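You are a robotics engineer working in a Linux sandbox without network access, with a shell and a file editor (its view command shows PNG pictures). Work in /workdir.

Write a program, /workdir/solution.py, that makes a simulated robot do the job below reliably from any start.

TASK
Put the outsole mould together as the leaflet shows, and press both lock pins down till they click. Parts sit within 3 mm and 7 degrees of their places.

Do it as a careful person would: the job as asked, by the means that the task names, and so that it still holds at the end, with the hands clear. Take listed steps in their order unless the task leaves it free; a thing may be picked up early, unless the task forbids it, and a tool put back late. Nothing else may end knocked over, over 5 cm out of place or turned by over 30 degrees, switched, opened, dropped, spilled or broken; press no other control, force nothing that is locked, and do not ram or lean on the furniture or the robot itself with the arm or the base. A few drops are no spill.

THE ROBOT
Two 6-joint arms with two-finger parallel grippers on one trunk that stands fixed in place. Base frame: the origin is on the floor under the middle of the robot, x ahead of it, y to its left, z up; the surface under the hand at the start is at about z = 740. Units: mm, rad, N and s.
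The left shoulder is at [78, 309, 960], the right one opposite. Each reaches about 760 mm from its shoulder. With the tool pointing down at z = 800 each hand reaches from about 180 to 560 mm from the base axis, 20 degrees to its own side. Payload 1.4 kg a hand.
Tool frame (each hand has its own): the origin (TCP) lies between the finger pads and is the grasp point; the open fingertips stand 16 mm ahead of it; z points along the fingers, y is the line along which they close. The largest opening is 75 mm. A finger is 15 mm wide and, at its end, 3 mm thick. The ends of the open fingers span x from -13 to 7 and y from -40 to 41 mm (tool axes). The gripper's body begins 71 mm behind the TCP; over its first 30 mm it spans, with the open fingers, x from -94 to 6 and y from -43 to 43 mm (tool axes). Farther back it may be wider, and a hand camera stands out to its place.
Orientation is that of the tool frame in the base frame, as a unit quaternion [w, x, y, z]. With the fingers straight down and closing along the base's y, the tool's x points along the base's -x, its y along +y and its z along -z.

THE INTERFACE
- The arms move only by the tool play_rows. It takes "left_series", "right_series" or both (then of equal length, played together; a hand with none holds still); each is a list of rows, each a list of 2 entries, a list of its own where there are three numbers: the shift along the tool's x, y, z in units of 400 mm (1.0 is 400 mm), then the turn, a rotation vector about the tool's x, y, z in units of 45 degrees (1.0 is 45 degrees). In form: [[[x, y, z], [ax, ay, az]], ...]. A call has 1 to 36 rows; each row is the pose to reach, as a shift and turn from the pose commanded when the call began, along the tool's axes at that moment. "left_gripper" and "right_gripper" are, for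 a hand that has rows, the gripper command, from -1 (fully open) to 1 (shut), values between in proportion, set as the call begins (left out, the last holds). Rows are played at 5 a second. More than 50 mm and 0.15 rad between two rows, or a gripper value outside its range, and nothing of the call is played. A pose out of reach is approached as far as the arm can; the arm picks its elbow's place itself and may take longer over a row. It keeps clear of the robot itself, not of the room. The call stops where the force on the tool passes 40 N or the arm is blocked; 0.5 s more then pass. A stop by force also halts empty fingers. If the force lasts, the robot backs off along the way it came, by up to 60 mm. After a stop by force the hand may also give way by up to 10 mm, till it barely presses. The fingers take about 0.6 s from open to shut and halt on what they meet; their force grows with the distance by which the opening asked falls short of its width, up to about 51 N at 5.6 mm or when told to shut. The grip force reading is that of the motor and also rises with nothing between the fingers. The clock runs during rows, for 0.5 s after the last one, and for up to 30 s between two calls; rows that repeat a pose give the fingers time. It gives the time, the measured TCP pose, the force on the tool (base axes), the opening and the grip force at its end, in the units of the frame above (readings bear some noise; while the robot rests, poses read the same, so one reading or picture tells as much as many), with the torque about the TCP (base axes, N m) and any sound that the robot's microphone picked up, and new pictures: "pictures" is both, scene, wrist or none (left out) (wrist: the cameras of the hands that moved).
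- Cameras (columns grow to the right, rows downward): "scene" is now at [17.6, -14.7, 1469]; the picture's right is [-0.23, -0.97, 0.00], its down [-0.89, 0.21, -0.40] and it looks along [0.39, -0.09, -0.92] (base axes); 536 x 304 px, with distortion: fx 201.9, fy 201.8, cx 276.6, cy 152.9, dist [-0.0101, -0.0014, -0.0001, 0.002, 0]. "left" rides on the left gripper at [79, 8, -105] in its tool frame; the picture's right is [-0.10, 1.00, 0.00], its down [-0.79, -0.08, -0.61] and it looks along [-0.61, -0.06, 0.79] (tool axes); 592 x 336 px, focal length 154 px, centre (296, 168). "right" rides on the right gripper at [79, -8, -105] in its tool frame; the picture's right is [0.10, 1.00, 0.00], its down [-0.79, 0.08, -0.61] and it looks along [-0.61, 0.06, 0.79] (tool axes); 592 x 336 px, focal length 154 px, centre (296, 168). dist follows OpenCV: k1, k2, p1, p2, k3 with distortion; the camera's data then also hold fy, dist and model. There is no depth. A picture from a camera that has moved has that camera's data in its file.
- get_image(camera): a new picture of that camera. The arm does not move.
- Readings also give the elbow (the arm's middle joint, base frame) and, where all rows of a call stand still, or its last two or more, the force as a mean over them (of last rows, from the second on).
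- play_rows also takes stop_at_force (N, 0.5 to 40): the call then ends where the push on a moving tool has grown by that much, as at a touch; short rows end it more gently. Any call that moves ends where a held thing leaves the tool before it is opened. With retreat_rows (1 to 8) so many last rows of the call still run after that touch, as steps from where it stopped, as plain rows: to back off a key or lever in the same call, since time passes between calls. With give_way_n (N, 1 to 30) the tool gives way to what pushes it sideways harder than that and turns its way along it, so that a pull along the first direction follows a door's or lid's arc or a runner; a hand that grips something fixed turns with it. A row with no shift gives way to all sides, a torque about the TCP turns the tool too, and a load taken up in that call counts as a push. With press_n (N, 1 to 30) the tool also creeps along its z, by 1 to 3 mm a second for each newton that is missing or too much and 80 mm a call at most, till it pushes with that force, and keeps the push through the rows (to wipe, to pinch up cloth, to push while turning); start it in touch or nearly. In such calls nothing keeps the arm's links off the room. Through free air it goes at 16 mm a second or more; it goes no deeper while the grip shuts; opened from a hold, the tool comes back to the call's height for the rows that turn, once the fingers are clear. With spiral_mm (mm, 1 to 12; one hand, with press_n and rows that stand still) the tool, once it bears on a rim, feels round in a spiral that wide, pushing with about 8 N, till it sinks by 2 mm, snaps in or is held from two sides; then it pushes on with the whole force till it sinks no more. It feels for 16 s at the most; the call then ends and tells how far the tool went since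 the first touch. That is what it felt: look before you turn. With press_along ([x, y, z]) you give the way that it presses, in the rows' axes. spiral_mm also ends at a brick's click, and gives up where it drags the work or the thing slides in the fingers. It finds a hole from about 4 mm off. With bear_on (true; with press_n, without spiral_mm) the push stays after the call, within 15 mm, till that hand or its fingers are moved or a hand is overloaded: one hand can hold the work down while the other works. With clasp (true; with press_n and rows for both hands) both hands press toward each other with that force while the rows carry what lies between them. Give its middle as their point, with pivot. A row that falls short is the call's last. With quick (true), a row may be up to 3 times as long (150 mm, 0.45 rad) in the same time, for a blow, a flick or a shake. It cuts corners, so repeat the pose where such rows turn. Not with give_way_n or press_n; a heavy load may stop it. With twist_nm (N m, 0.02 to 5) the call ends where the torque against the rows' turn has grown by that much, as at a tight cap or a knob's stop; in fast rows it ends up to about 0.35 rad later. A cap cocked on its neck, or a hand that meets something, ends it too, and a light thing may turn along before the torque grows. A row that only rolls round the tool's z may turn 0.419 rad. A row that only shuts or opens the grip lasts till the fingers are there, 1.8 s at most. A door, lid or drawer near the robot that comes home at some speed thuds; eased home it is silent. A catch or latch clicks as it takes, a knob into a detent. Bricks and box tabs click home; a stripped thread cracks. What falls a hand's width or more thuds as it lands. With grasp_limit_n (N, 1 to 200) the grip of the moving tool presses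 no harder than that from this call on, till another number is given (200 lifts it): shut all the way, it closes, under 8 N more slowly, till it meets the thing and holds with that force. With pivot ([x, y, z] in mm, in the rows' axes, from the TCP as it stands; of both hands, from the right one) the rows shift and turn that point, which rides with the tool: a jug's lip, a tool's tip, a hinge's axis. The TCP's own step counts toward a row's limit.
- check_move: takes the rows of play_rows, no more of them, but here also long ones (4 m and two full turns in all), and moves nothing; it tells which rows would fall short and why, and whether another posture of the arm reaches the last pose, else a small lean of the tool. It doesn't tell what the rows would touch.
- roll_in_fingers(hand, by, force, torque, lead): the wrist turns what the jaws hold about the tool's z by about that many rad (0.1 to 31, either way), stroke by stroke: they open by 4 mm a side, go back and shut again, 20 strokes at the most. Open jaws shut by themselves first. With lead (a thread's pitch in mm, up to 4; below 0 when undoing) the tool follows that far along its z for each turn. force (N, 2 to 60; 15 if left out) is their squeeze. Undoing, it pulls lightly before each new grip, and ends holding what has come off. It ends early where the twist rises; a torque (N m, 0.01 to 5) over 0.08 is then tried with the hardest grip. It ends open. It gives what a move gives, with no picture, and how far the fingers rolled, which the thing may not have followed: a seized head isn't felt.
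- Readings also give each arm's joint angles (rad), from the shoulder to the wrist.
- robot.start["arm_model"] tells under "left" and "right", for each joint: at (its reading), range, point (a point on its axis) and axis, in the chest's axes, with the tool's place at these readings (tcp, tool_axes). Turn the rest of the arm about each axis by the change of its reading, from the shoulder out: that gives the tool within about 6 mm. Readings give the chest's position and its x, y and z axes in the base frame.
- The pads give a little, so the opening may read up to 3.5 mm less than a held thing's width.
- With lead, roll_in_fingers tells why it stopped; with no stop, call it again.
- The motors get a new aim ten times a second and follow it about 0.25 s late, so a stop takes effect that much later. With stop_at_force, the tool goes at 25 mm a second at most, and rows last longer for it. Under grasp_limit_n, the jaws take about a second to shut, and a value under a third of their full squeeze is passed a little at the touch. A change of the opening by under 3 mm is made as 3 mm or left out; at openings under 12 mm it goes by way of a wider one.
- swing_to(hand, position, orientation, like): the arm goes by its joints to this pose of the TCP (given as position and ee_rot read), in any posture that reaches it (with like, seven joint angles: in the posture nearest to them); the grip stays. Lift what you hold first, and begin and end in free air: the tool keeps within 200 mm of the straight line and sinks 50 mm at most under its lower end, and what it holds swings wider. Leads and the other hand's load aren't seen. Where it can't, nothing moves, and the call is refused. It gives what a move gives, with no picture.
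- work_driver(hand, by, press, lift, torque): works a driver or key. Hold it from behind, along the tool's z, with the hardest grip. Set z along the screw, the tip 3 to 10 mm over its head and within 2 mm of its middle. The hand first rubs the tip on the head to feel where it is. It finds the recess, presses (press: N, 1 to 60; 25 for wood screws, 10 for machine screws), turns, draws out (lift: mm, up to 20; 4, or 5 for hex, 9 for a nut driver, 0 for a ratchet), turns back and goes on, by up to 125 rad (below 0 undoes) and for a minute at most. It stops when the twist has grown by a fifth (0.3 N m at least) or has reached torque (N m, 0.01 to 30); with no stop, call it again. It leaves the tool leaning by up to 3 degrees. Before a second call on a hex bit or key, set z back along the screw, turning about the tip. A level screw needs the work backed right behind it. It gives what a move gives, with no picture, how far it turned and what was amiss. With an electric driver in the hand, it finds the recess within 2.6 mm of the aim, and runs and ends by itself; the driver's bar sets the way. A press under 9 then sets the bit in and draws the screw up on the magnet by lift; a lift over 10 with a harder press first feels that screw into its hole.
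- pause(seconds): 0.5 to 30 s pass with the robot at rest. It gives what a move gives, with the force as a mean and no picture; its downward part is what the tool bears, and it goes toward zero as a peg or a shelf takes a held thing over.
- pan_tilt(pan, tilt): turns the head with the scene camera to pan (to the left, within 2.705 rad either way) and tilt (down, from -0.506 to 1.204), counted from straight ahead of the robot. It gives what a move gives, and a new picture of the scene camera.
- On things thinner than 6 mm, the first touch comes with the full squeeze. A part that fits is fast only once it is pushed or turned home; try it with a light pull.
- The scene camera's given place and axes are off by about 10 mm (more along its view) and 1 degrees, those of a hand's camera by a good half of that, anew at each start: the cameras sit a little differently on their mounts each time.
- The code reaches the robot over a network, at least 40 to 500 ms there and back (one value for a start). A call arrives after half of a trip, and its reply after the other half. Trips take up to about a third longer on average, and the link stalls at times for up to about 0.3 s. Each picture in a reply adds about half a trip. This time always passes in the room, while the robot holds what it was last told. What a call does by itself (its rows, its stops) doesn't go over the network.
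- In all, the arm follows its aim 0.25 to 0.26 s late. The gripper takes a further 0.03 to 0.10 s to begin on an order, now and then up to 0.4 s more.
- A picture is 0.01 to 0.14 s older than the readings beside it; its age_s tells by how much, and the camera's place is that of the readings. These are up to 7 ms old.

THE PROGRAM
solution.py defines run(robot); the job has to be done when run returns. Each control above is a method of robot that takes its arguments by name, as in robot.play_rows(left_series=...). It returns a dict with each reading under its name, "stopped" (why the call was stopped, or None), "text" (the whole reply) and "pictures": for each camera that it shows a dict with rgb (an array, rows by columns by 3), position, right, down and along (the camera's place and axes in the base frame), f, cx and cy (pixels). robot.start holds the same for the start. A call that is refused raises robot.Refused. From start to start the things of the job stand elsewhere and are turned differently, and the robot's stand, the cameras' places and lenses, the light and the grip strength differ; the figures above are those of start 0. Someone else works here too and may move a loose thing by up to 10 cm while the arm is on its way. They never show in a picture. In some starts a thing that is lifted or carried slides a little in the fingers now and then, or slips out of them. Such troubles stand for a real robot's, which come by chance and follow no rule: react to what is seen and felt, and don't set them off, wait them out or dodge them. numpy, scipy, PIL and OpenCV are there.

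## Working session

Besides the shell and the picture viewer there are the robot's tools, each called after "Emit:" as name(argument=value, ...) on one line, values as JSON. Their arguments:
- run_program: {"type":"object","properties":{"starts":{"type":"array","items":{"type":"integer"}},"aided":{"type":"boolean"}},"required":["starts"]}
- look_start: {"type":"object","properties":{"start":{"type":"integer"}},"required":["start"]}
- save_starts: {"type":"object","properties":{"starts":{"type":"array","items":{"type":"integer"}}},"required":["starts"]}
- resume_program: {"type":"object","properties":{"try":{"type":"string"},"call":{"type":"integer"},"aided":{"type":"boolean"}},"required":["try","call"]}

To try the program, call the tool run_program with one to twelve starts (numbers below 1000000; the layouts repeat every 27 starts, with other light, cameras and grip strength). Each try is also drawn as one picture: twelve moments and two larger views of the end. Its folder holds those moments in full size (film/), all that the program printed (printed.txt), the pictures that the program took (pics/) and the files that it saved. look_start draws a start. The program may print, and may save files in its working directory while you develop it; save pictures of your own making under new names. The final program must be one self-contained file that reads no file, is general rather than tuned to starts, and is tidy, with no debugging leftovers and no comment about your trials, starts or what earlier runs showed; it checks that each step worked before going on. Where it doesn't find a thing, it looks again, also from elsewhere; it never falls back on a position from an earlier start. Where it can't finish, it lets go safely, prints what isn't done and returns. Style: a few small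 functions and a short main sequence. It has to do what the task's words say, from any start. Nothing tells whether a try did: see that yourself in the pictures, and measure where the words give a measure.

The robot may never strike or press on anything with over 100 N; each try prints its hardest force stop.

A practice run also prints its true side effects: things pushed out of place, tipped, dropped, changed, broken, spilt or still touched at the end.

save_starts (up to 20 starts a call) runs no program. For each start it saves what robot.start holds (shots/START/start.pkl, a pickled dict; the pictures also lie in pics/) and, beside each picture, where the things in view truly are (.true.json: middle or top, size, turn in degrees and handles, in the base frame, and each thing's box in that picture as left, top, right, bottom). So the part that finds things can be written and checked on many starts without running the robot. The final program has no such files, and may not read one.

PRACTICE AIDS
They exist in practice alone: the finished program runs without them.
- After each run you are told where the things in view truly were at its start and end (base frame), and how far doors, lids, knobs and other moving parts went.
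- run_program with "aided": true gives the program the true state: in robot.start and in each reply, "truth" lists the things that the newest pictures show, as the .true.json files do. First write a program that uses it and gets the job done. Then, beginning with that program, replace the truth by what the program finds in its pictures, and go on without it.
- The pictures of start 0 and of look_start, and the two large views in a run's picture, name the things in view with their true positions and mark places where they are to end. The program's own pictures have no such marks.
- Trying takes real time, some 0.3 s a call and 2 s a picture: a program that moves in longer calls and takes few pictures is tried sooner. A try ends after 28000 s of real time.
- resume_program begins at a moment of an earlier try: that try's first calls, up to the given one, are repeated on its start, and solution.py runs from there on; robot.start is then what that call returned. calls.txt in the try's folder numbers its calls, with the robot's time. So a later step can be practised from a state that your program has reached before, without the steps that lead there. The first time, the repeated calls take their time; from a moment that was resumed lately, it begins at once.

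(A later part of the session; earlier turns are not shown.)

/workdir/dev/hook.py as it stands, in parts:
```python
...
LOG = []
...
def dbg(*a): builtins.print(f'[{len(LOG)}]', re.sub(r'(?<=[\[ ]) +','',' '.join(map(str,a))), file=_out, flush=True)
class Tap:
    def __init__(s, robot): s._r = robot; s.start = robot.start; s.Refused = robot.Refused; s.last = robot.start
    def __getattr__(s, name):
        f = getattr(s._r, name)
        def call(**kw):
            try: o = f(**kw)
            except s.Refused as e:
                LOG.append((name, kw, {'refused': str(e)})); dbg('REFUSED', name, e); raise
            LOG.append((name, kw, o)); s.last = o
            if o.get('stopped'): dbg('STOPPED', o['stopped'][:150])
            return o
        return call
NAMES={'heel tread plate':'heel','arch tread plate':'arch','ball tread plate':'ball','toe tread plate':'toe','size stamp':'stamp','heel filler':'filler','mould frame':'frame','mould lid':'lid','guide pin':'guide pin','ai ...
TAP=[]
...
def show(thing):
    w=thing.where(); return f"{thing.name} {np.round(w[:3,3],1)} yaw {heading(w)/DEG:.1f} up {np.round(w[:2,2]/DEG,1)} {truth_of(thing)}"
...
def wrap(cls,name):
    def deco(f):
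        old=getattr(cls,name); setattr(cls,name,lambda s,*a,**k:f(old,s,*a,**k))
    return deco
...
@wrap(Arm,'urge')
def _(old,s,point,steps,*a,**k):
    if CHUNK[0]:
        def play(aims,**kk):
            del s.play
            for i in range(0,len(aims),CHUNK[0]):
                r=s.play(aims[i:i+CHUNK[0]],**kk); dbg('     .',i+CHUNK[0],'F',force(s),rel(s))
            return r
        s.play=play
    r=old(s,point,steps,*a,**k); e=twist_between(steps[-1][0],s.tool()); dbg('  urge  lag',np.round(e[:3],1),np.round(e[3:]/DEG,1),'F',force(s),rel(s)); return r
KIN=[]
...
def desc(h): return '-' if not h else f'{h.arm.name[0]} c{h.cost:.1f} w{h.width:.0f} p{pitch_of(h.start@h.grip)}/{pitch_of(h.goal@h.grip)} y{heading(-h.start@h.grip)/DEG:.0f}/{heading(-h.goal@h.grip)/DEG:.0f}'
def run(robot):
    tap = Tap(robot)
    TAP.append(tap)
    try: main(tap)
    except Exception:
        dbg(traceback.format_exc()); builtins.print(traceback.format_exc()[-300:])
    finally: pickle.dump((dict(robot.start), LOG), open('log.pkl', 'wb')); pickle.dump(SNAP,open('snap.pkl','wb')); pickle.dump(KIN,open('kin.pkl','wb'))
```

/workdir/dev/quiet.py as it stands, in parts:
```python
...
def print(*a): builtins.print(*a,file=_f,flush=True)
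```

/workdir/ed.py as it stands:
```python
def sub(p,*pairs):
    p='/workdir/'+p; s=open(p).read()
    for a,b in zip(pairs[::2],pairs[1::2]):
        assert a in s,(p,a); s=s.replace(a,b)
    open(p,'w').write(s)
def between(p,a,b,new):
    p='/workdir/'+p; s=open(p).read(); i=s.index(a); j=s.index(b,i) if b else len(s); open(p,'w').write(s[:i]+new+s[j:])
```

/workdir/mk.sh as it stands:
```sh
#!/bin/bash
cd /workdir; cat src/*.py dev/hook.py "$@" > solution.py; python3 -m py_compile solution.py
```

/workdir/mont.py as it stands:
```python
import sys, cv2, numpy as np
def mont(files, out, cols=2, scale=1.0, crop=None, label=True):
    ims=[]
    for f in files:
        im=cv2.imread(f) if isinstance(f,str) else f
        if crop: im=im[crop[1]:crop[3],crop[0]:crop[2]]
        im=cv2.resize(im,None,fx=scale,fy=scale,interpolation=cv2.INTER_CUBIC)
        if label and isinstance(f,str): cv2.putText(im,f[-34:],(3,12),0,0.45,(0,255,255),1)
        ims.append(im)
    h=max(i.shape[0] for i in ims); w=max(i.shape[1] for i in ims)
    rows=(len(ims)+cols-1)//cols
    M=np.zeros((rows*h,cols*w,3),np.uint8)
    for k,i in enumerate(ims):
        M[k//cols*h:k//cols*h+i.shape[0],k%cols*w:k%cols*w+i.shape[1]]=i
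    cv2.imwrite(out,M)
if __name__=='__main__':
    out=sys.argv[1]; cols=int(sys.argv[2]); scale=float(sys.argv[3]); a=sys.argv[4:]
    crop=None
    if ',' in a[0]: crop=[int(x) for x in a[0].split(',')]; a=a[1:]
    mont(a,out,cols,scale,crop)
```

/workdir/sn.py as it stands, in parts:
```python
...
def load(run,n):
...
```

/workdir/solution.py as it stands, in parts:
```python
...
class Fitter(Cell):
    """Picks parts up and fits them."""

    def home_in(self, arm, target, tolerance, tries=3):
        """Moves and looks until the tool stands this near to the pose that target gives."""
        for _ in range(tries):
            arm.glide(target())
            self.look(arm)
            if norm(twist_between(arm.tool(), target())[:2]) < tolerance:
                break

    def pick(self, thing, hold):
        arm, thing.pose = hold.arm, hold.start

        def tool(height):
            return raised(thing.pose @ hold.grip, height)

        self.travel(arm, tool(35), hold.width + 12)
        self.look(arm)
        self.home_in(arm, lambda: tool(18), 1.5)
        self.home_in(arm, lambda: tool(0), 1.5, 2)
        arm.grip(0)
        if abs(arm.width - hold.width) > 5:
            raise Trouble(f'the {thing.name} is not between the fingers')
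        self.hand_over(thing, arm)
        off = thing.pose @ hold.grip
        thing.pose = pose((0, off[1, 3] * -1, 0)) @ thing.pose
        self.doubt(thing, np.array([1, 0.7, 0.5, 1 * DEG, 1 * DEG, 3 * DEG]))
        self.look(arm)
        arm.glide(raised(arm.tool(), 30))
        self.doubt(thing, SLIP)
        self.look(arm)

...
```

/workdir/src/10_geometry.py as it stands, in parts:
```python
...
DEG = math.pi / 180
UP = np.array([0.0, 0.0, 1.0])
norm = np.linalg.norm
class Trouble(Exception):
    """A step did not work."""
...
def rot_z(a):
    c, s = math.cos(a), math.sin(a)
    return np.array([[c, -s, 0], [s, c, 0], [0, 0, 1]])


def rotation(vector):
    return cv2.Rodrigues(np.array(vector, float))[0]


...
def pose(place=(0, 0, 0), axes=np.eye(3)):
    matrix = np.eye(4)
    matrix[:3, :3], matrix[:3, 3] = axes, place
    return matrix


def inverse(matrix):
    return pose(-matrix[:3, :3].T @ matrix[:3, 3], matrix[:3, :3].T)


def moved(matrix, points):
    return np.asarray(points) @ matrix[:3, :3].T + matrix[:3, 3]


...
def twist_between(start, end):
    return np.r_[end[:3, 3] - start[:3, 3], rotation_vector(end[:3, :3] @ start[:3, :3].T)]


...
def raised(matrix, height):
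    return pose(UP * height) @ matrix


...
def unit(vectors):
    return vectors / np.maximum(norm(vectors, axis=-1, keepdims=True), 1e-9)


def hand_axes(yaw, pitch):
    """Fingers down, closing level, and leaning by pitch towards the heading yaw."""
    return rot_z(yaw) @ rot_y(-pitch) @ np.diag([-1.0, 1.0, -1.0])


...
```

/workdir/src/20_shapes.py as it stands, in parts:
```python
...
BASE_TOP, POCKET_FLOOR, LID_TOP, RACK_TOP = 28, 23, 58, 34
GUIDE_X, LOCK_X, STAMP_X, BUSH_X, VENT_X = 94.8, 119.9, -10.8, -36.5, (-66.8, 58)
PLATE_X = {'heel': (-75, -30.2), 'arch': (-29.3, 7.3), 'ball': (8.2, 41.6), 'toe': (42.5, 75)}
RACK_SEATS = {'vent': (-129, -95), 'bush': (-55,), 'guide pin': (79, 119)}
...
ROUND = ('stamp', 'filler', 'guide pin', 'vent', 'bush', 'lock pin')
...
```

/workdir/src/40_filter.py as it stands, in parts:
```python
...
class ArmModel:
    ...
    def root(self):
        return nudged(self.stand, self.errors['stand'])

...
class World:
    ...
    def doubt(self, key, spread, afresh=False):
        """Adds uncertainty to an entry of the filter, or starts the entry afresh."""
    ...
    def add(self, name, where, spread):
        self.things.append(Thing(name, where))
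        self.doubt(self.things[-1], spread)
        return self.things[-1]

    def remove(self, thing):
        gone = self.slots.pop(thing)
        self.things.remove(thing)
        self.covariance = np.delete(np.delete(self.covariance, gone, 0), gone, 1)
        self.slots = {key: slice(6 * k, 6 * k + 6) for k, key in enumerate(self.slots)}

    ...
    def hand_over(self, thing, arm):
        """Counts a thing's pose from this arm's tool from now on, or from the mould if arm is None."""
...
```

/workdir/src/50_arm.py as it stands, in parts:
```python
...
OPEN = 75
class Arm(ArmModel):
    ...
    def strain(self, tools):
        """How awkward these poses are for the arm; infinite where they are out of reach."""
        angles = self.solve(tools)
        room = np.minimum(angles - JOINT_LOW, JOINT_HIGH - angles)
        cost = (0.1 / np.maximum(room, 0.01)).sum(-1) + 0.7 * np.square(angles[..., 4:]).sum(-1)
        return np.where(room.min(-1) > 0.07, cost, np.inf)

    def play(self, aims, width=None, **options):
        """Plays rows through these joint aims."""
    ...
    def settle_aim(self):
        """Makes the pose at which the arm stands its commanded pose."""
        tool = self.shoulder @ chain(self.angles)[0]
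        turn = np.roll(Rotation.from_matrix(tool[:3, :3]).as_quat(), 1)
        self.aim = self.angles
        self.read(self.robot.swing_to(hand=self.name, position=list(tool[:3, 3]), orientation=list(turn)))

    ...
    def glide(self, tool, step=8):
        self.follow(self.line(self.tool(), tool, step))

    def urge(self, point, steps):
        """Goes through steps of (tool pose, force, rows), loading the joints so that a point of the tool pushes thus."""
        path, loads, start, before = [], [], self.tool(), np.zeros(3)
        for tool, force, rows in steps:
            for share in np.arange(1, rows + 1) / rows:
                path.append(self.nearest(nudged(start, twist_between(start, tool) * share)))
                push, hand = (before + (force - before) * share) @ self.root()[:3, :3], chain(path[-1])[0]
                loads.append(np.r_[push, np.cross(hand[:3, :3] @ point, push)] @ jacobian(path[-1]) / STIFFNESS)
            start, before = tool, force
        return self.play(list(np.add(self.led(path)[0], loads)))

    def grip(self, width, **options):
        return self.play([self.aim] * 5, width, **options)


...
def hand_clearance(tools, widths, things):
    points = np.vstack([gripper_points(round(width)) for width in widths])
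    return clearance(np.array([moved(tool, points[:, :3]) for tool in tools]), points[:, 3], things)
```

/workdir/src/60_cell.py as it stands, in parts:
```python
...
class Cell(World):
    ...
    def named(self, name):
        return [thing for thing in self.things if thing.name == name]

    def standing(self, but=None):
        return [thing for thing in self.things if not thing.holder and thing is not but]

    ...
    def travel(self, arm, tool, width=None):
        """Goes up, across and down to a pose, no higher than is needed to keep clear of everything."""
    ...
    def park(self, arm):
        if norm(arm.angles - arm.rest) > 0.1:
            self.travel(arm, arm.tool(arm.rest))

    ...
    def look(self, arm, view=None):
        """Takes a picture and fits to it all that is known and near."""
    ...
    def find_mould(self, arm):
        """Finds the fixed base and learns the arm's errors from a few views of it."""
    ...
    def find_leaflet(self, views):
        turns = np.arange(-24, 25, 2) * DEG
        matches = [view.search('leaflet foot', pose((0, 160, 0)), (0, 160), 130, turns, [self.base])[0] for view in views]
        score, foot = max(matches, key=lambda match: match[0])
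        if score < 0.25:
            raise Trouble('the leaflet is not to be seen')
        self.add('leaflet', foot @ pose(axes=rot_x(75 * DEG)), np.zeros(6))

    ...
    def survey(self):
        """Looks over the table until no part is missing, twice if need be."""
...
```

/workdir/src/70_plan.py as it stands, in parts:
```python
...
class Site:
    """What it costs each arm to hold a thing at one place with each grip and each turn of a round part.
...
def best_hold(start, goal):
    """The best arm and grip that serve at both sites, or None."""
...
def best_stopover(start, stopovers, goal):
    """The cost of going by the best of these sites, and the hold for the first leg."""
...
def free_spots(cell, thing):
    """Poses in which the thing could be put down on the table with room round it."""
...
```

View /workdir/v/a.png

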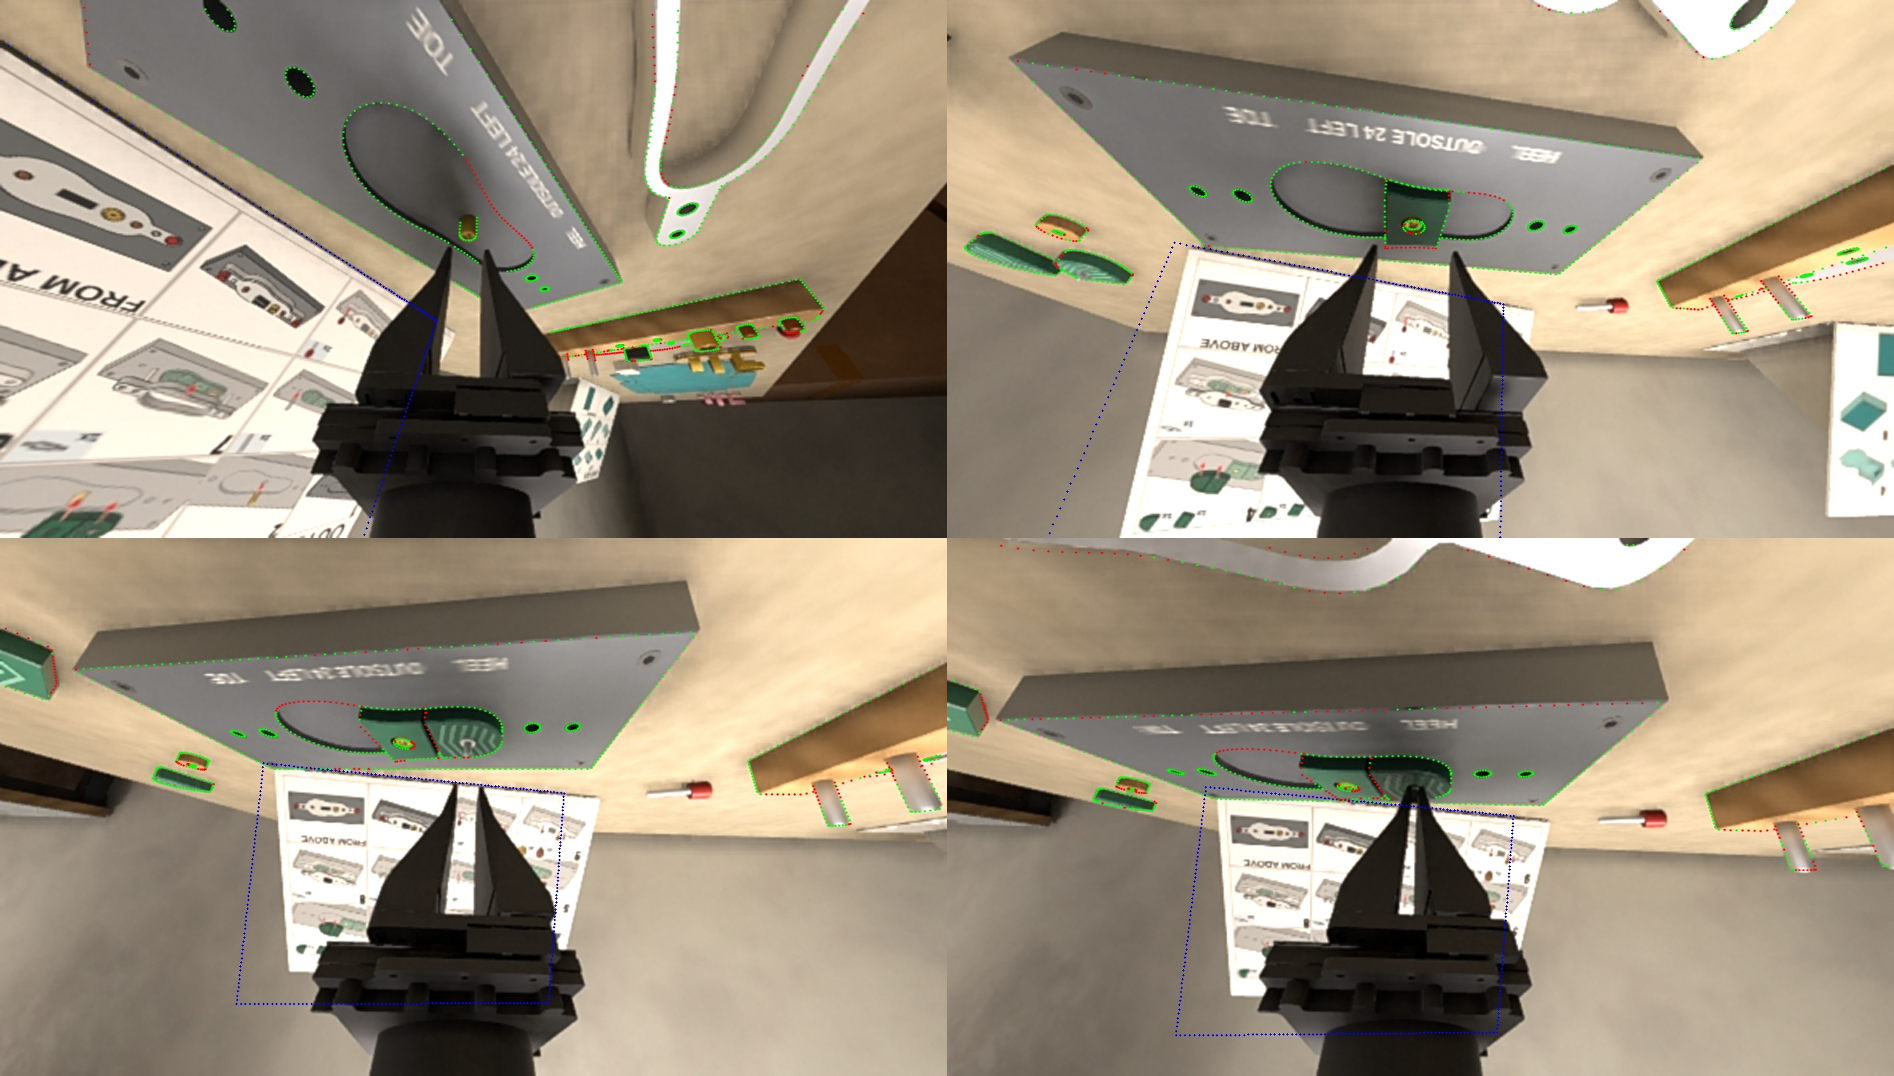

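```bash
cd /workdir && cat > src/80_skills.py <<'E'


# ---------------------------------------------------------------- picking and fitting

# A seat is a place on another part. The part meets it entry mm higher up. half is half the width
# of what goes in, or below zero that of a hole which goes over a peg. apart points away from a neighbour.
Seat = collections.namedtuple('Seat', 'name on place entry half apart')
SEATS = [
    Seat('stamp', 'base', (STAMP_X, 0, 15.5), 7.5, 5.6, 0),
    Seat('arch', 'base', (np.mean(PLATE_X['arch']), 0, POCKET_FLOOR), 13.5, -6.8, 0),
    Seat('heel', 'base', (np.mean(PLATE_X['heel']), 0, POCKET_FLOOR), 5, 22, -1),
    Seat('ball', 'base', (np.mean(PLATE_X['ball']), 0, POCKET_FLOOR), 5, 28, 1),
    Seat('toe', 'base', (np.mean(PLATE_X['toe']), 0, POCKET_FLOOR), 5, 28, 1),
    Seat('filler', 'heel', (0, 0, 14), 10, -3.2, 0),
    Seat('guide pin', 'base', (GUIDE_X, 0, 8), 20, 4.9, 0),
    Seat('guide pin', 'base', (-GUIDE_X, 0, 8), 20, 4.9, 0),
    Seat('frame', 'base', (0, 0, BASE_TOP), 35, -5.6, 0),
    Seat('lid', 'base', (0, 0, 50), 13, -5.6, 0),
    Seat('vent', 'lid', (VENT_X[1], 0, 1), 7, 3.1, 0),
    Seat('vent', 'lid', (VENT_X[0], 0, 1), 7, 3.1, 0),
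    Seat('bush', 'lid', (BUSH_X, 0, 1), 7, 4.8, 0),
    Seat('lock pin', 'lid', (LOCK_X, 0, -37), 45, 3.4, 0),
    Seat('lock pin', 'lid', (-LOCK_X, 0, -37), 45, 3.4, 0)]
SLIP = np.array([0.7, 0.1, 0.7, 0.2 * DEG, 1 * DEG, 0.2 * DEG])
IN_SEAT = np.array([0.6, 0.6, 0.2, 0.003, 0.003, 0.006])
PUSH = 3.5


class Fitter(Cell):
    """Picks parts up and fits them."""

    def __init__(self, robot):
        super().__init__(robot)
        self.fitted = {}

    def place_of(self, seat):
        return self.named(seat.on)[0].pose @ pose(seat.place)

    def home_in(self, arm, target, tolerance, looks=3):
        """Moves and looks until the tool stands this near to the pose that target gives."""
        def miss():
            return norm(twist_between(arm.tool(), target())[:3] * (1, 1, 0.4))

        for _ in range(looks):
            for _ in range(5):
                arm.glide(target())
                if miss() < tolerance:
                    break
            self.look(arm)
            if miss() < tolerance + 0.5:
                break

    def pick(self, thing, hold):
        arm, thing.pose = hold.arm, hold.start

        def tool(height):
            return raised(thing.pose @ hold.grip, height)

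        self.travel(arm, tool(35), hold.width + 12)
        if self.look(arm).shares[thing] < 0.4:
            raise Trouble(f'the {thing.name} is not where it was')
        self.home_in(arm, lambda: tool(18), 1.5)
        self.home_in(arm, lambda: tool(0), 1.2, 2)
        arm.grip(0)
        if abs(arm.width - hold.width) > 5:
            raise Trouble(f'the {thing.name} is not between the fingers')
        self.hand_over(thing, arm)
        off = thing.pose @ hold.grip
        thing.pose = pose((0, -off[1, 3], 0)) @ thing.pose
        self.doubt(thing, np.array([1, 0.7, 0.5, 1 * DEG, 1 * DEG, 3 * DEG]))
        self.look(arm)
        arm.glide(raised(arm.tool(), 30))
        self.check_load(arm)

    def check_load(self, arm):
        self.doubt(arm.load, SLIP)
        self.look(arm)

    def ways_in(self, arm, seat, goal):
        """The directions in which a part may be drawn into its seat, the best first."""
        if seat.name not in ROUND:
            return [np.array([0, side, 0.0]) for side in (-1, 1)]
        inward = unit((arm.root()[:3, 3] - goal[:3, 3]) * (1, 1, 0))
        return [np.cross(UP, inward), np.cross(inward, UP), inward]

    def feel_in(self, arm, seat, goal, way, aside):
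        """Leans the held part, draws its low edge over the seat until it catches, and rights it."""
        thing, across = arm.load, np.cross(UP, way)
        pivot = goal[:3, 3] + seat.half * way + seat.entry * UP
        lean = math.copysign(min(12 * DEG, 1.75 / abs(seat.half)), seat.half)
        back, apart = -min(abs(seat.half), 4), np.array([seat.apart, 0, 0])

        def tool(along, up, leaning=1, gap=0):
            tilt = pose(pivot, rotation(across * lean * leaning)) @ pose(-pivot)
            shift = way * along + across * aside + UP * up + apart * gap
            return pose(shift) @ tilt @ raised(goal, seat.entry) @ inverse(thing.pose)

        if arm.strain(tool(back, 0)) == np.inf or hand_clearance([tool(back, -2), tool(2, -3)], {arm.width}, self.standing()) < -1:
            lean /= 2
        if norm(twist_between(arm.tool(), tool(back, 12))[:2]) > 25:
            self.travel(arm, tool(back, 14, gap=2.5))
        else:
            arm.glide(tool(back, 10, gap=2.5))
        arm.settle_aim()
        self.check_load(arm)
        self.home_in(arm, lambda: tool(back, 3, gap=2.5), 0.8, 2)
        down, drag = -PUSH * UP - 1.5 * apart, 0.6 * PUSH * way
        arm.urge([(tool(back, -1), -apart, 3), (tool(back, -1), down, 2), (tool(3, -2), down + drag, 10)])
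        arm.urge([(arm.tool(), down + drag, 1), (tool(0, -3, 0), down + 0.5 * drag, 5), (tool(0, -5, 0), -PUSH * UP, 3)])

    def sink(self, arm, seat, goal):
        """Pushes the held part down into its seat, rocking it where it sticks."""
        thing = arm.load

        def offset():
            return thing.where()[:3, 3] - goal[:3, 3]

        def tool(shift, turn=0):
            return pose(shift) @ goal @ pose(axes=rot_z(turn)) @ inverse(thing.pose)

        for _ in range(8):
            height = offset()[2]
            if norm(offset()[:2]) > 5 or height < 0.5:
                break
            arm.urge([(arm.tool(), -PUSH * UP, 1), (tool(UP * max(height - 12, -2)), -PUSH * UP, 6)])
            if offset()[2] > max(height - 3, 1):
                height = offset()[2]
                ways = np.array([(0, 1, 0), (0, -1, 0), (1, 0, 0), (-1, 0, 0)])
                arm.urge([(tool(1.5 * way + UP * (height - 1), way[0] * DEG), 2.5 * (way - UP), 4) for way in ways]
                         + [(tool(UP * (height - 3)), -PUSH * UP, 4)])
                if offset()[2] > height - 3:
                    break
        arm.settle_aim()
        self.check_load(arm)
        return offset()

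    def insert(self, arm, seat, goal):
        ways = self.ways_in(arm, seat, goal)
        for way, aside in zip(itertools.cycle(ways), (0, 0, 1.5, 1.5, -1.5, -1.5)):
            goal = pose(self.place_of(seat)[:3, 3], goal[:3, :3])
            self.feel_in(arm, seat, goal, way, aside * (not seat.apart))
            offset = self.sink(arm, seat, goal)
            if norm(offset[:2]) < 4 and offset[2] < max(seat.entry - 8, 2.5):
                return
            arm.glide(raised(arm.tool(), seat.entry + 8 - offset[2]))
        raise Trouble(f'the {seat.name} does not go in')

    def put_down(self, arm, where):
        def tool(height):
            return raised(where, height) @ inverse(arm.load.pose)

        self.travel(arm, tool(15))
        arm.settle_aim()
        self.check_load(arm)
        arm.urge([(tool(0), np.zeros(3), 5), (tool(-1.5), -1.5 * UP, 3)])
        arm.settle_aim()

    def release(self, arm):
        thing = arm.load
        self.hand_over(thing, None)
        arm.grip(min(arm.width + 8, OPEN))
        self.doubt(thing, np.array([1, 1, 2, 1.5 * DEG, 1.5 * DEG, 1 * DEG]))
        arm.glide(raised(arm.tool(), 30))
        arm.settle_aim()
        return self.look(arm)

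    def plan(self, thing, seat):
        """The next hold for a part on its way to a seat, and the seat where that leg ends (None: the table)."""
        def site(seat):
            return Site(self, thing, self.place_of(seat), seat.entry, 6)

        start, goal = Site(self, thing, thing.pose, 20, 12), site(seat)
        hold = best_hold(start, goal)
        options = [(hold.cost, hold, seat)] if hold else []
        if not hold or hold.cost > 12:
            for twin in SEATS:
                if twin.name == seat.name and twin is not seat and twin not in self.fitted and seat.name != 'lock pin':
                    options.append((*best_stopover(start, [site(twin)], goal), twin))
            if all(option[0] == np.inf for option in options) or seat.name not in RACK_SEATS:
                spots = [Site(self, thing, where, 10, 12) for where in free_spots(self, thing)]
                options.append((*best_stopover(start, spots, goal), None))
        cost, hold, end = min(options, key=lambda option: option[0])
        if cost == np.inf:
            raise Trouble(f'no hand can take the {thing.name}')
        return hold, end

    def is_seated(self, thing, seat):
        place = self.place_of(seat)
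        twist = twist_between(place, thing.pose)
        turned = thing.name not in ROUND and abs(twist[5]) > 4 * DEG
        high = 12 if thing.name == 'lock pin' else 2.5
        return norm(twist[:2]) < 3.5 and twist[2] < high and thing.pose[2, 2] > math.cos(5 * DEG) and not turned

    def press(self, pin):
        """Presses a lock pin down with the shut fingertips until it clicks."""
        def tool(axes, height):
            return pose(moved(pin.pose, UP * (60 + height)) - axes @ (3, 0, 16), axes)

        options = [(arm, hand_axes(math.atan2(*(pin.pose[:3, 3] - arm.root()[:3, 3])[1::-1]), pitch * DEG), pitch)
                   for arm in self.arms for pitch in range(10, 50, 5)]
        arm, axes, _ = min(options, key=lambda option: option[0].strain(tool(option[1], 20)) + option[2] / 5)
        self.travel(arm, tool(axes, 25), 0)
        arm.settle_aim()
        self.look(arm)
        self.home_in(arm, lambda: tool(axes, 5), 1)
        for force in (10, 20, 30):
            reply = arm.play([arm.aim] * 25, press_n=force, press_along=list(-arm.tool()[2, :3]))
            arm.settle_aim()
            if 'click' in reply['text']:
                break
        arm.glide(raised(arm.tool(), 30))
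        self.doubt(pin, np.array([0.3, 0.3, 4, 0, 0, 0]))
        self.look(arm)

    def fit(self, seat):
        loose = [thing for thing in self.named(seat.name) if thing not in self.fitted.values()]
        thing = min(loose, key=lambda thing: norm(thing.pose[:2, 3] - self.place_of(seat)[:2, 3]))
        for _ in range(4):
            hold, end = self.plan(thing, seat)
            self.pick(thing, hold)
            if end:
                self.insert(hold.arm, end, hold.goal)
            else:
                self.put_down(hold.arm, hold.goal)
            self.release(hold.arm)
            if self.is_seated(thing, seat):
                self.fitted[seat] = thing
                if seat.name == 'lock pin':
                    self.press(thing)
                else:
                    thing.pose = self.place_of(seat)
                    self.doubt(thing, IN_SEAT, afresh=True)
                return
        raise Trouble(f'the {seat.name} is not in its place')
E
python3 - <<'E'
from ed import *
sub('src/50_arm.py','''    def urge(self, point, steps):
        """Goes through steps of (tool pose, force, rows), loading the joints so that a point of the tool pushes thus."""
        path, loads, start, before = [], [], self.tool(), np.zeros(3)
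''','''    def urge(self, steps):
        """Goes through steps of (tool pose, force, rows), loading the joints so that the held part pushes thus."""
        path, loads, start, before, point = [], [], self.tool(), np.zeros(3), self.load.pose[:3, 3]
''')
sub('dev/hook.py','def _(old,s,point,steps,*a,**k):','def _(old,s,steps,*a,**k):','r=old(s,point,steps,*a,**k)','r=old(s,steps,*a,**k)',
"            if o.get('stopped'): dbg('STOPPED', o['stopped'][:150])\n","            if o.get('stopped'): dbg('STOPPED', o['stopped'][:150])\n            for key in o:\n                if 'sound' in key and o[key]: dbg('SOUND',key,o[key])\n",
"def run(robot):",'''def state(s):
    return dict(cov=s.covariance.copy(),things=[(t.name,t.pose.copy(),t.holder and t.holder.name) for t in s.things],arm=s.arm.name,missing=list(s.missing),
      fitted=[(SEATS.index(k),s.things.index(t)) for k,t in s.fitted.items()],
      arms={a.name:{k:v for k,v in pickle.loads(pickle.dumps({k:v for k,v in a.__dict__.items() if k not in('robot','load')})).items()} for a in s.arms})
def restore(robot,S):
    c=Fitter(robot); A={a.name:a for a in c.arms}
    for t in list(c.things): c.remove(t)
    for name,where,h in S['things']:
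        t=c.add(name,where.copy(),np.zeros(6)); t.holder=A.get(h)
        if h: A[h].load=t
    c.base=c.things[0]; c.covariance=S['cov']; c.arm=A[S['arm']]; c.missing=S['missing']; c.fitted={SEATS[i]:c.things[j] for i,j in S['fitted']}
    for h,d in S['arms'].items(): A[h].__dict__.update(d)
    return c
CHECK={}
@wrap(Fitter,'fit')
def _(old,s,seat):
    CHECK[SEATS.index(seat)]=(len(LOG),state(s)); dbg('=====',SEATS.index(seat),seat.name,'t',TAP[0].last['t']); old(s,seat); dbg('===== done',show(s.fitted[seat]))
@wrap(Fitter,'plan')
def _(old,s,thing,seat):
    t0=time.time(); h,end=old(s,thing,seat); dbg('== plan',show(thing),'|',desc(h),'->',end and end.name,np.round(h.goal[:3,3]),f'{time.time()-t0:.1f}s'); return h,end
@wrap(Fitter,'feel_in')
def _(old,s,arm,seat,goal,way,aside):
    dbg('== feel',seat.name,np.round(way[:2],1),aside,'goal',np.round(goal[:3,3],1)); old(s,arm,seat,goal,way,aside)
@wrap(Fitter,'sink')
def _(old,s,*a):
    r=old(s,*a); dbg('== sunk',np.round(r,1)); return r
@wrap(Fitter,'is_seated')
def _(old,s,thing,seat):
    r=old(s,thing,seat); dbg('== seated',r,show(thing)); return r
def run(robot):''',
"pickle.dump(KIN,open('kin.pkl','wb'))","pickle.dump(KIN,open('kin.pkl','wb')); pickle.dump(CHECK,open('check.pkl','wb'))")
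E
cat > dev/full.py <<'E'
def main(robot):
    c=Fitter(robot); c.park(c.arms[1]); views=c.find_mould(c.arms[0]); c.find_leaflet(views); c.find_mould(c.arms[1]); c.survey()
    for seat in SEATS: c.fit(seat)
    c.park(c.arm)
E
./mk.sh dev/full.py && python3 - <<'E'
import pickle
st,L=pickle.load(open('/workdir/runs/019_start13/log.pkl','rb'))
o=L[100][2]; print(list(o)); print(o['text'])
E
python3 t12.py 013_start12 013_start18 012_start8 2>&1 | cut -c1-170
```

```text
['stopped', 'text', 't', 'left_position', 'left_ee_rot', 'left_wrist_force', 'left_torque', 'left_width', 'left_grasp_force', 'left_joint angles', 'left_elbow', 'right_position', 'right_ee_rot', 'right_wrist_force', 'right_torque', 'right_width', 'right_grasp_force', 'right_joint angles', 'right_elbow', "right joints allow a turn about the tool's z of", 'chest position', 'chest axes', 'head pan, tilt', 'truth', 'pictures']
t: 195.9
left_position: [261.2, 437.8, 967.2]
left_ee_rot: [0.038, -0.297, 0.954, 0.014]
left_wrist_force: [1.4, -0.5, 0.3]
left_torque: [-0.02, 0.03, -0.01]
left_width: 75.0
left_grasp_force: 0.1
left_joint angles: [-0.599, -0.012, 0.0, 1.878, 1.196, 1.576, 0.005]
left_elbow: [74.0, 308.9, 1224.0]
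right_position: [449.6, 69.9, 788.5]
right_ee_rot: [0.176, 0.016, 0.984, -0.002]
right_wrist_force: [4.8, 4.5, 0.5]
right_torque: [-0.07, 0.09, 0.05]
right_width: 36.1
right_grasp_force: 60.1
right_joint angles: [0.78, 1.127, 0.0, 0.852, 0.913, 1.824, 0.78]
right_elbow: [243.0, -118.1, 1072.9]
right joints allow a turn about the tool's z of: [1.222, -2.967]
chest position: [0.0, -0.0, 960.1]
chest axes: [[1.0, 0.0, 0.0], [0.0, 1.0, 0.0], [0.0, 0.0, 1.0]]
head pan, tilt: [0.398, 0.991]
stamp 189; arch 7812; heel 9072; ball 9954; toe 2772; filler 168; frame 19152; lid 6174; vent 189; bush 189; lock pin 189; guide pin 189; Traceback (most recent call last
  File "/workdir/t12.py", line 9, in <module>
    c,a,v=load(run,max(files(run)[1])); c.look(a,v);
                       ~~~~~^^^^^
  File "/workdir/sn.py", line 7, in files
    def files(run): return pickle.load(open(f'/workdir/runs/{run}/log.pkl','rb')),pickle.load(open(f'/workdir/runs/{run}/snap.pkl','rb'))
                                                                                              ~~~~^^^^^^^^^^^^^^^^^^^^^^^^^^^^^^^^^^^^^^
FileNotFoundError: [Errno 2] No such file or directory: '/workdir/runs/013_start12/snap.pkl'
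```

Emit:
run_program(starts=[12], aided=true)

```text
start 12: the program ran to its end; ended at 274 s after 98 calls; force stops 0; side effects: none; picture: runs/021_start12/film.png
truly, at the start (base frame, mm): heel tread plate middle [645.0, -183.0, 752.0], turned 101.0 degrees; arch tread plate middle [553.0, -162.0, 747.0], turned -21.0 degrees; ball tread plate middle [642.0, 41.0, 747.0], turned 75.0 degrees; toe tread plate middle [473.0, -168.0, 747.0], turned -172.0 degrees; size stamp middle [570.0, -261.0, 750.0], turned -20.0 degrees; heel filler middle [630.0, -289.0, 745.0], turned -98.0 degrees; mould frame middle [443.0, 57.0, 751.0], turned 95.0 degrees; mould lid middle [536.0, 306.0, 755.0], turned -11.0 degrees; guide pin middle [617.0, 435.0, 782.0], turned -90.0 degrees; air vent middle [403.0, 435.0, 776.0], turned -90.0 degrees; guide pin middle [577.0, 435.0, 782.0], turned -90.0 degrees; air vent middle [369.0, 435.0, 776.0], turned -90.0 degrees; pouring bush middle [443.0, 435.0, 779.0], turned -90.0 degrees; lock pin middle [340.0, 123.0, 750.0], turned -110.0 degrees; lock pin middle [350.0, 277.0, 750.0], turned 102.0 degrees; yellow sandal middle [427.0, 695.0, 760.0], turned -5.0 degrees
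truly, at the end (base frame, mm): heel tread plate middle [645.0, -183.0, 752.0], turned 101.0 degrees; arch tread plate middle [553.0, -162.0, 747.0], turned -21.0 degrees; ball tread plate middle [642.0, 41.0, 747.0], turned 75.0 degrees; toe tread plate middle [473.0, -168.0, 747.0], turned -172.0 degrees; size stamp middle [570.0, -261.0, 750.0], turned -20.0 degrees; heel filler middle [630.0, -289.0, 745.0], turned -98.0 degrees; mould frame middle [443.0, 57.0, 751.0], turned 95.0 degrees; mould lid middle [536.0, 306.0, 755.0], turned -11.0 degrees; guide pin middle [617.0, 435.0, 782.0], turned -90.0 degrees; guide pin middle [577.0, 435.0, 782.0], turned -90.0 degrees; pouring bush middle [443.0, 435.0, 779.0], turned -90.0 degrees; lock pin middle [340.0, 123.0, 750.0], turned -110.0 degrees; lock pin middle [350.0, 277.0, 750.0], turned 102.0 degrees; mould leaflet middle [803.0, 155.0, 873.0], turned -91.0 degrees; yellow sandal middle [427.0, 695.0, 760.0], turned -5.0 degrees
truly, parts that move: shoe box lid flap turns from 90 (shut) to 0 (open) degrees: 0 at the start, 0 to 0 on the way, 0 at the end; shoe box lid turns from 90 (shut) to 0 (open) degrees: 0 at the start, 0 to 0 on the way, 0 at the end
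nd_mould(c.arms[1]); c.survey()
                                                                                                                       ~~~~~~~~^^
  File "solution.py", line 1108, in survey
    raise Trouble('not found: ' + ', '.join(self.missing))
<run_path>.Trouble: not found: arch
```

```bash
cd /workdir && cut -c1-240 runs/021_start12/out.txt | head -80
```

```text
[25] look l [-291. -104. 173.] inn [0.2 1.5 0.8] bas78 | 
[25]  recognise [-197. -11.] ['lid@80:0.89', 'lid@-100:0.54', 'frame@80:0.45', 'frame@-105:0.30'] -> lid [-196.9 -11.2 0. ] yaw 78.6 up [-0. -0.] true err [-2.7 2.8 0. ] yaw 79 tilt 0
[25]  recognise [-329. -23.] ['rack@90:0.50', 'rack@-90:0.39'] -> rack [-326.3 -49.7 0. ] yaw 90.0 up [0. -0.] 
[27] look l [-170. -134. 52.] inn [-0.5 0.6 -1.3] bas85 lid98 rac66 ven61 ven64 bus64 | 
[27]  recognise [69. -104.] ['frame@-175:0.84', 'frame@5:0.48'] -> frame [54.2 -104.9 0. ] yaw -175.3 up [-0.1 -0. ] true err [-0.8 2.3 0. ] yaw 185 tilt 0
[27]  recognise [-68. -260.] ['filler@-0:0.16'] -> None
[27]  recognise [-69. -259.] ['stamp@0:0.16'] -> None
[27]  recognise [-168. -176.] ['lock pin@-160:0.53', 'lock pin@109:0.27'] -> lock pin [-162.4 -229.7 10.1] yaw -86.2 up [-11. 56.2] true err [-3.2 0. 0. ] yaw 192 tilt 90
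[29] look l [-49. -226. 54.] inn [-1.2 -0.8 1. ] bas12 lid76 rac99 loc58 | 
[29]  recognise [-3. -184.] ['lock pin@-30:0.44', 'lock pin@43:0.25'] -> None
[31] look l [16. -158. 61.] inn [-0.3 -0.5 -0.3] bas83 lid70 fra86 | 
[31]  recognise [-5. -187.] ['lock pin@-14:0.51', 'lock pin@-106:0.20'] -> lock pin [-21.9 -237.5 10.1] yaw 72.6 up [18.1 54.4] true err [-1.4 1.2 0.1] yaw -20 tilt 90
[33] look l [60. -232. 55.] inn [0.2 -0.4 -0.2] bas79 fra92 loc62 | 
[35] look l [95. -232. 58.] inn [-0.2 0.1 0. ] bas64 fra86 loc50 | 
[37] look l [198. -250. 58.] inn [-0.2 1.1 -0.2] bas68 fra76 | 
[40] look r [267. -221. 53.] inn [-0.4 -0. -0.1] bas63 | 
[40]  recognise [194. -253.] ['filler@0:0.00'] -> None
[42] look r [166. -223. 52.] inn [-0.4 0.1 -0.2] bas13 lid21 | 
[44] look r [270. -43. 63.] inn [-2. -0.2 3.3] bas73 lid67 fra91 | 
[44]  recognise [273. 7.] ['heel@65:0.43', 'heel@-110:0.50', 'toe@-110:0.38', 'ball@65:0.61', 'toe@70:0.31'] -> ball [279.9 2.9 0. ] yaw 68.8 up [0. -0.] true err [209.2 -89.2 0. ] yaw 165 tilt 0
[44]  recognise [277. -71.] ['toe@-85:0.76', 'toe@-50:0.52', 'arch@100:0.27', 'heel@65:0.47', 'heel@-30:0.40'] -> toe [278.9 -74. -0. ] yaw -82.2 up [-0. -0.] true err [-2. 3. -0.] yaw -82 tilt 0
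[46] look r [301. -25. 59.] inn [-0.7 -1. 0.1] bas78 lid55 fra91 bal46 toe86 | 
[46]  recognise [372. 26.] ['filler@-0:0.51'] -> None
[46]  recognise [372. 26.] ['stamp@-0:0.64'] -> stamp [371. 23.2 -0. ] yaw -0.3 up [-0. -0.] true err [-2. 3.2 0.5] yaw 70 tilt 0
[48] look r [307. 105. 75.] inn [-1.6 0. 2.6] bas82 lid63 bal59 | 
[48]  recognise [291. 97.] ['heel@-170:0.90', 'heel@-80:0.46', 'arch@105:0.43', 'arch@-85:0.43'] -> heel [293.3 98. -0. ] yaw -169.5 up [-0. 0.] true err [-1.8 2.8 -0. ] yaw 191 tilt 0
[48]  recognise [397. 80.] ['filler@0:0.63'] -> filler [399.7 82.3 -0. ] yaw 0.0 up [0. 0.] true err [-1.3 2.3 -0. ] yaw -8 tilt 0
[50] look r [86. 91. 64.] inn [1.1 1.2 -0.8] bas67 lid28 rac88 | 
[50]  recognise [68. 114.] ['arch@-85:0.29', 'arch@25:0.31'] -> None
[53] look l [-370. 149. 92.] inn [2.1 2.4 2.4] rac37 gui19 | 
[55] look l [-372. 100. 120.] inn [-0.7 -0.6 -1.2] lid80 rac52 gui60 gui13 | 
[57] look l [67. 98. 63.] inn [-0.8 0.6 0.2] bas92 bal52 hee76 | 
[57]  recognise [71. 103.] ['arch@160:0.31', 'arch@-20:0.24'] -> None
[60] look r [312. -42. 67.] inn [-0.5 0.7 0.1] bas83 fra84 bal49 toe65 sta85 hee83 fil75 | 
[63] look l [-398. -174. 176.] inn [1.7 -0.8 -0.1] bas75 lid90 rac50 ven83 ven66 bus67 fra87 | 
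[65] look l [-360. 19. 156.] inn [-1. 0.3 0.7] bas65 lid83 rac69 gui39 gui50 | 
[67] look l [-198. 28. 152.] inn [0.7 0.5 0.6] bas71 lid91 rac73 gui28 gui35 | 
[69] look l [-101. -174. 174.] inn [-0.4 -0.3 -0.9] bas74 lid95 rac72 fra93 loc54 loc73 | 
[71] look l [177. -178. 164.] inn [0.3 0. 0.7] bas69 fra88 | 
[74] look r [384. -80. 168.] inn [0.4 -0.7 -0.3] bas74 fra96 toe91 | 
[76] look r [301. 27. 152.] inn [0.3 -0.5 0.1] bas77 fra73 bal41 sta49 hee94 fil74 | 
[78] look r [102. 20. 155.] inn [-0.5 -1.8 -1.2] bas72 lid70 rac62 fra94 hee73 | 
[78]  recognise [69. 100.] ['arch@90:0.44', 'arch@-115:0.41'] -> None
[81] look l [-293. -111. 172.] inn [0.2 0.6 -0.8] bas79 lid89 rac48 ven76 ven59 bus80 fra94 loc61 | 
[83] look l [-371. -186. 172.] inn [0.1 -0.2 0.3] bas79 lid88 rac41 ven73 ven73 bus69 | 
[85] look l [-326. 38. 148.] inn [-0.7 -0.4 0.8] lid94 rac66 gui19 gui37 | 
[87] look l [-164. 34. 149.] inn [0.4 -0.1 -0.8] bas66 lid91 rac73 bus24 gui35 | 
[89] look l [-95. -196. 173.] inn [-0.5 0.4 0.3] bas76 lid76 rac76 fra86 loc57 loc66 | 
[91] look l [195. -195. 167.] inn [0.2 -1. -0.6] bas72 lid66 fra87 | 
[94] look r [381. -53. 172.] inn [0.4 0.6 0.1] bas71 fra97 bal54 toe82 | 
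[96] look r [263. 29. 147.] inn [0.3 0.5 -0.7] bas80 bal21 sta77 hee95 fil77 | 
[98] look r [74. -16. 133.] inn [-0.2 0.2 0. ] bas74 lid65 rac67 fra59 bal62 | 
[98]  recognise [70. 110.] ['arch@-180:0.46', 'arch@0:0.51'] -> None
[98] TROUBLE not found: arch
[98] Traceback (most recent call last):
 File "solution.py", line 1611, in run
 try: main(tap)
 ~~~~^^^^^
 File "solution.py", line 1616, in main
 c=Fitter(robot); c.park(c.arms[1]); views=c.find_mould(c.arms[0]); c.find_leaflet(views); c.find_mould(c.arms[1]); c.survey()
 ~~~~~~~~^^
 File "solution.py", line 1108, in survey
 raise Trouble('not found: ' + ', '.join(self.missing))
<run_path>.Trouble: not found: arch
```

```bash
cd /workdir && python3 mont.py v/a.png 2 0.8 runs/021_start12/o0044.jpg runs/021_start12/o0046.jpg runs/021_start12/o0057.jpg runs/021_start12/o0098.jpg
```

```text
(no output)
```

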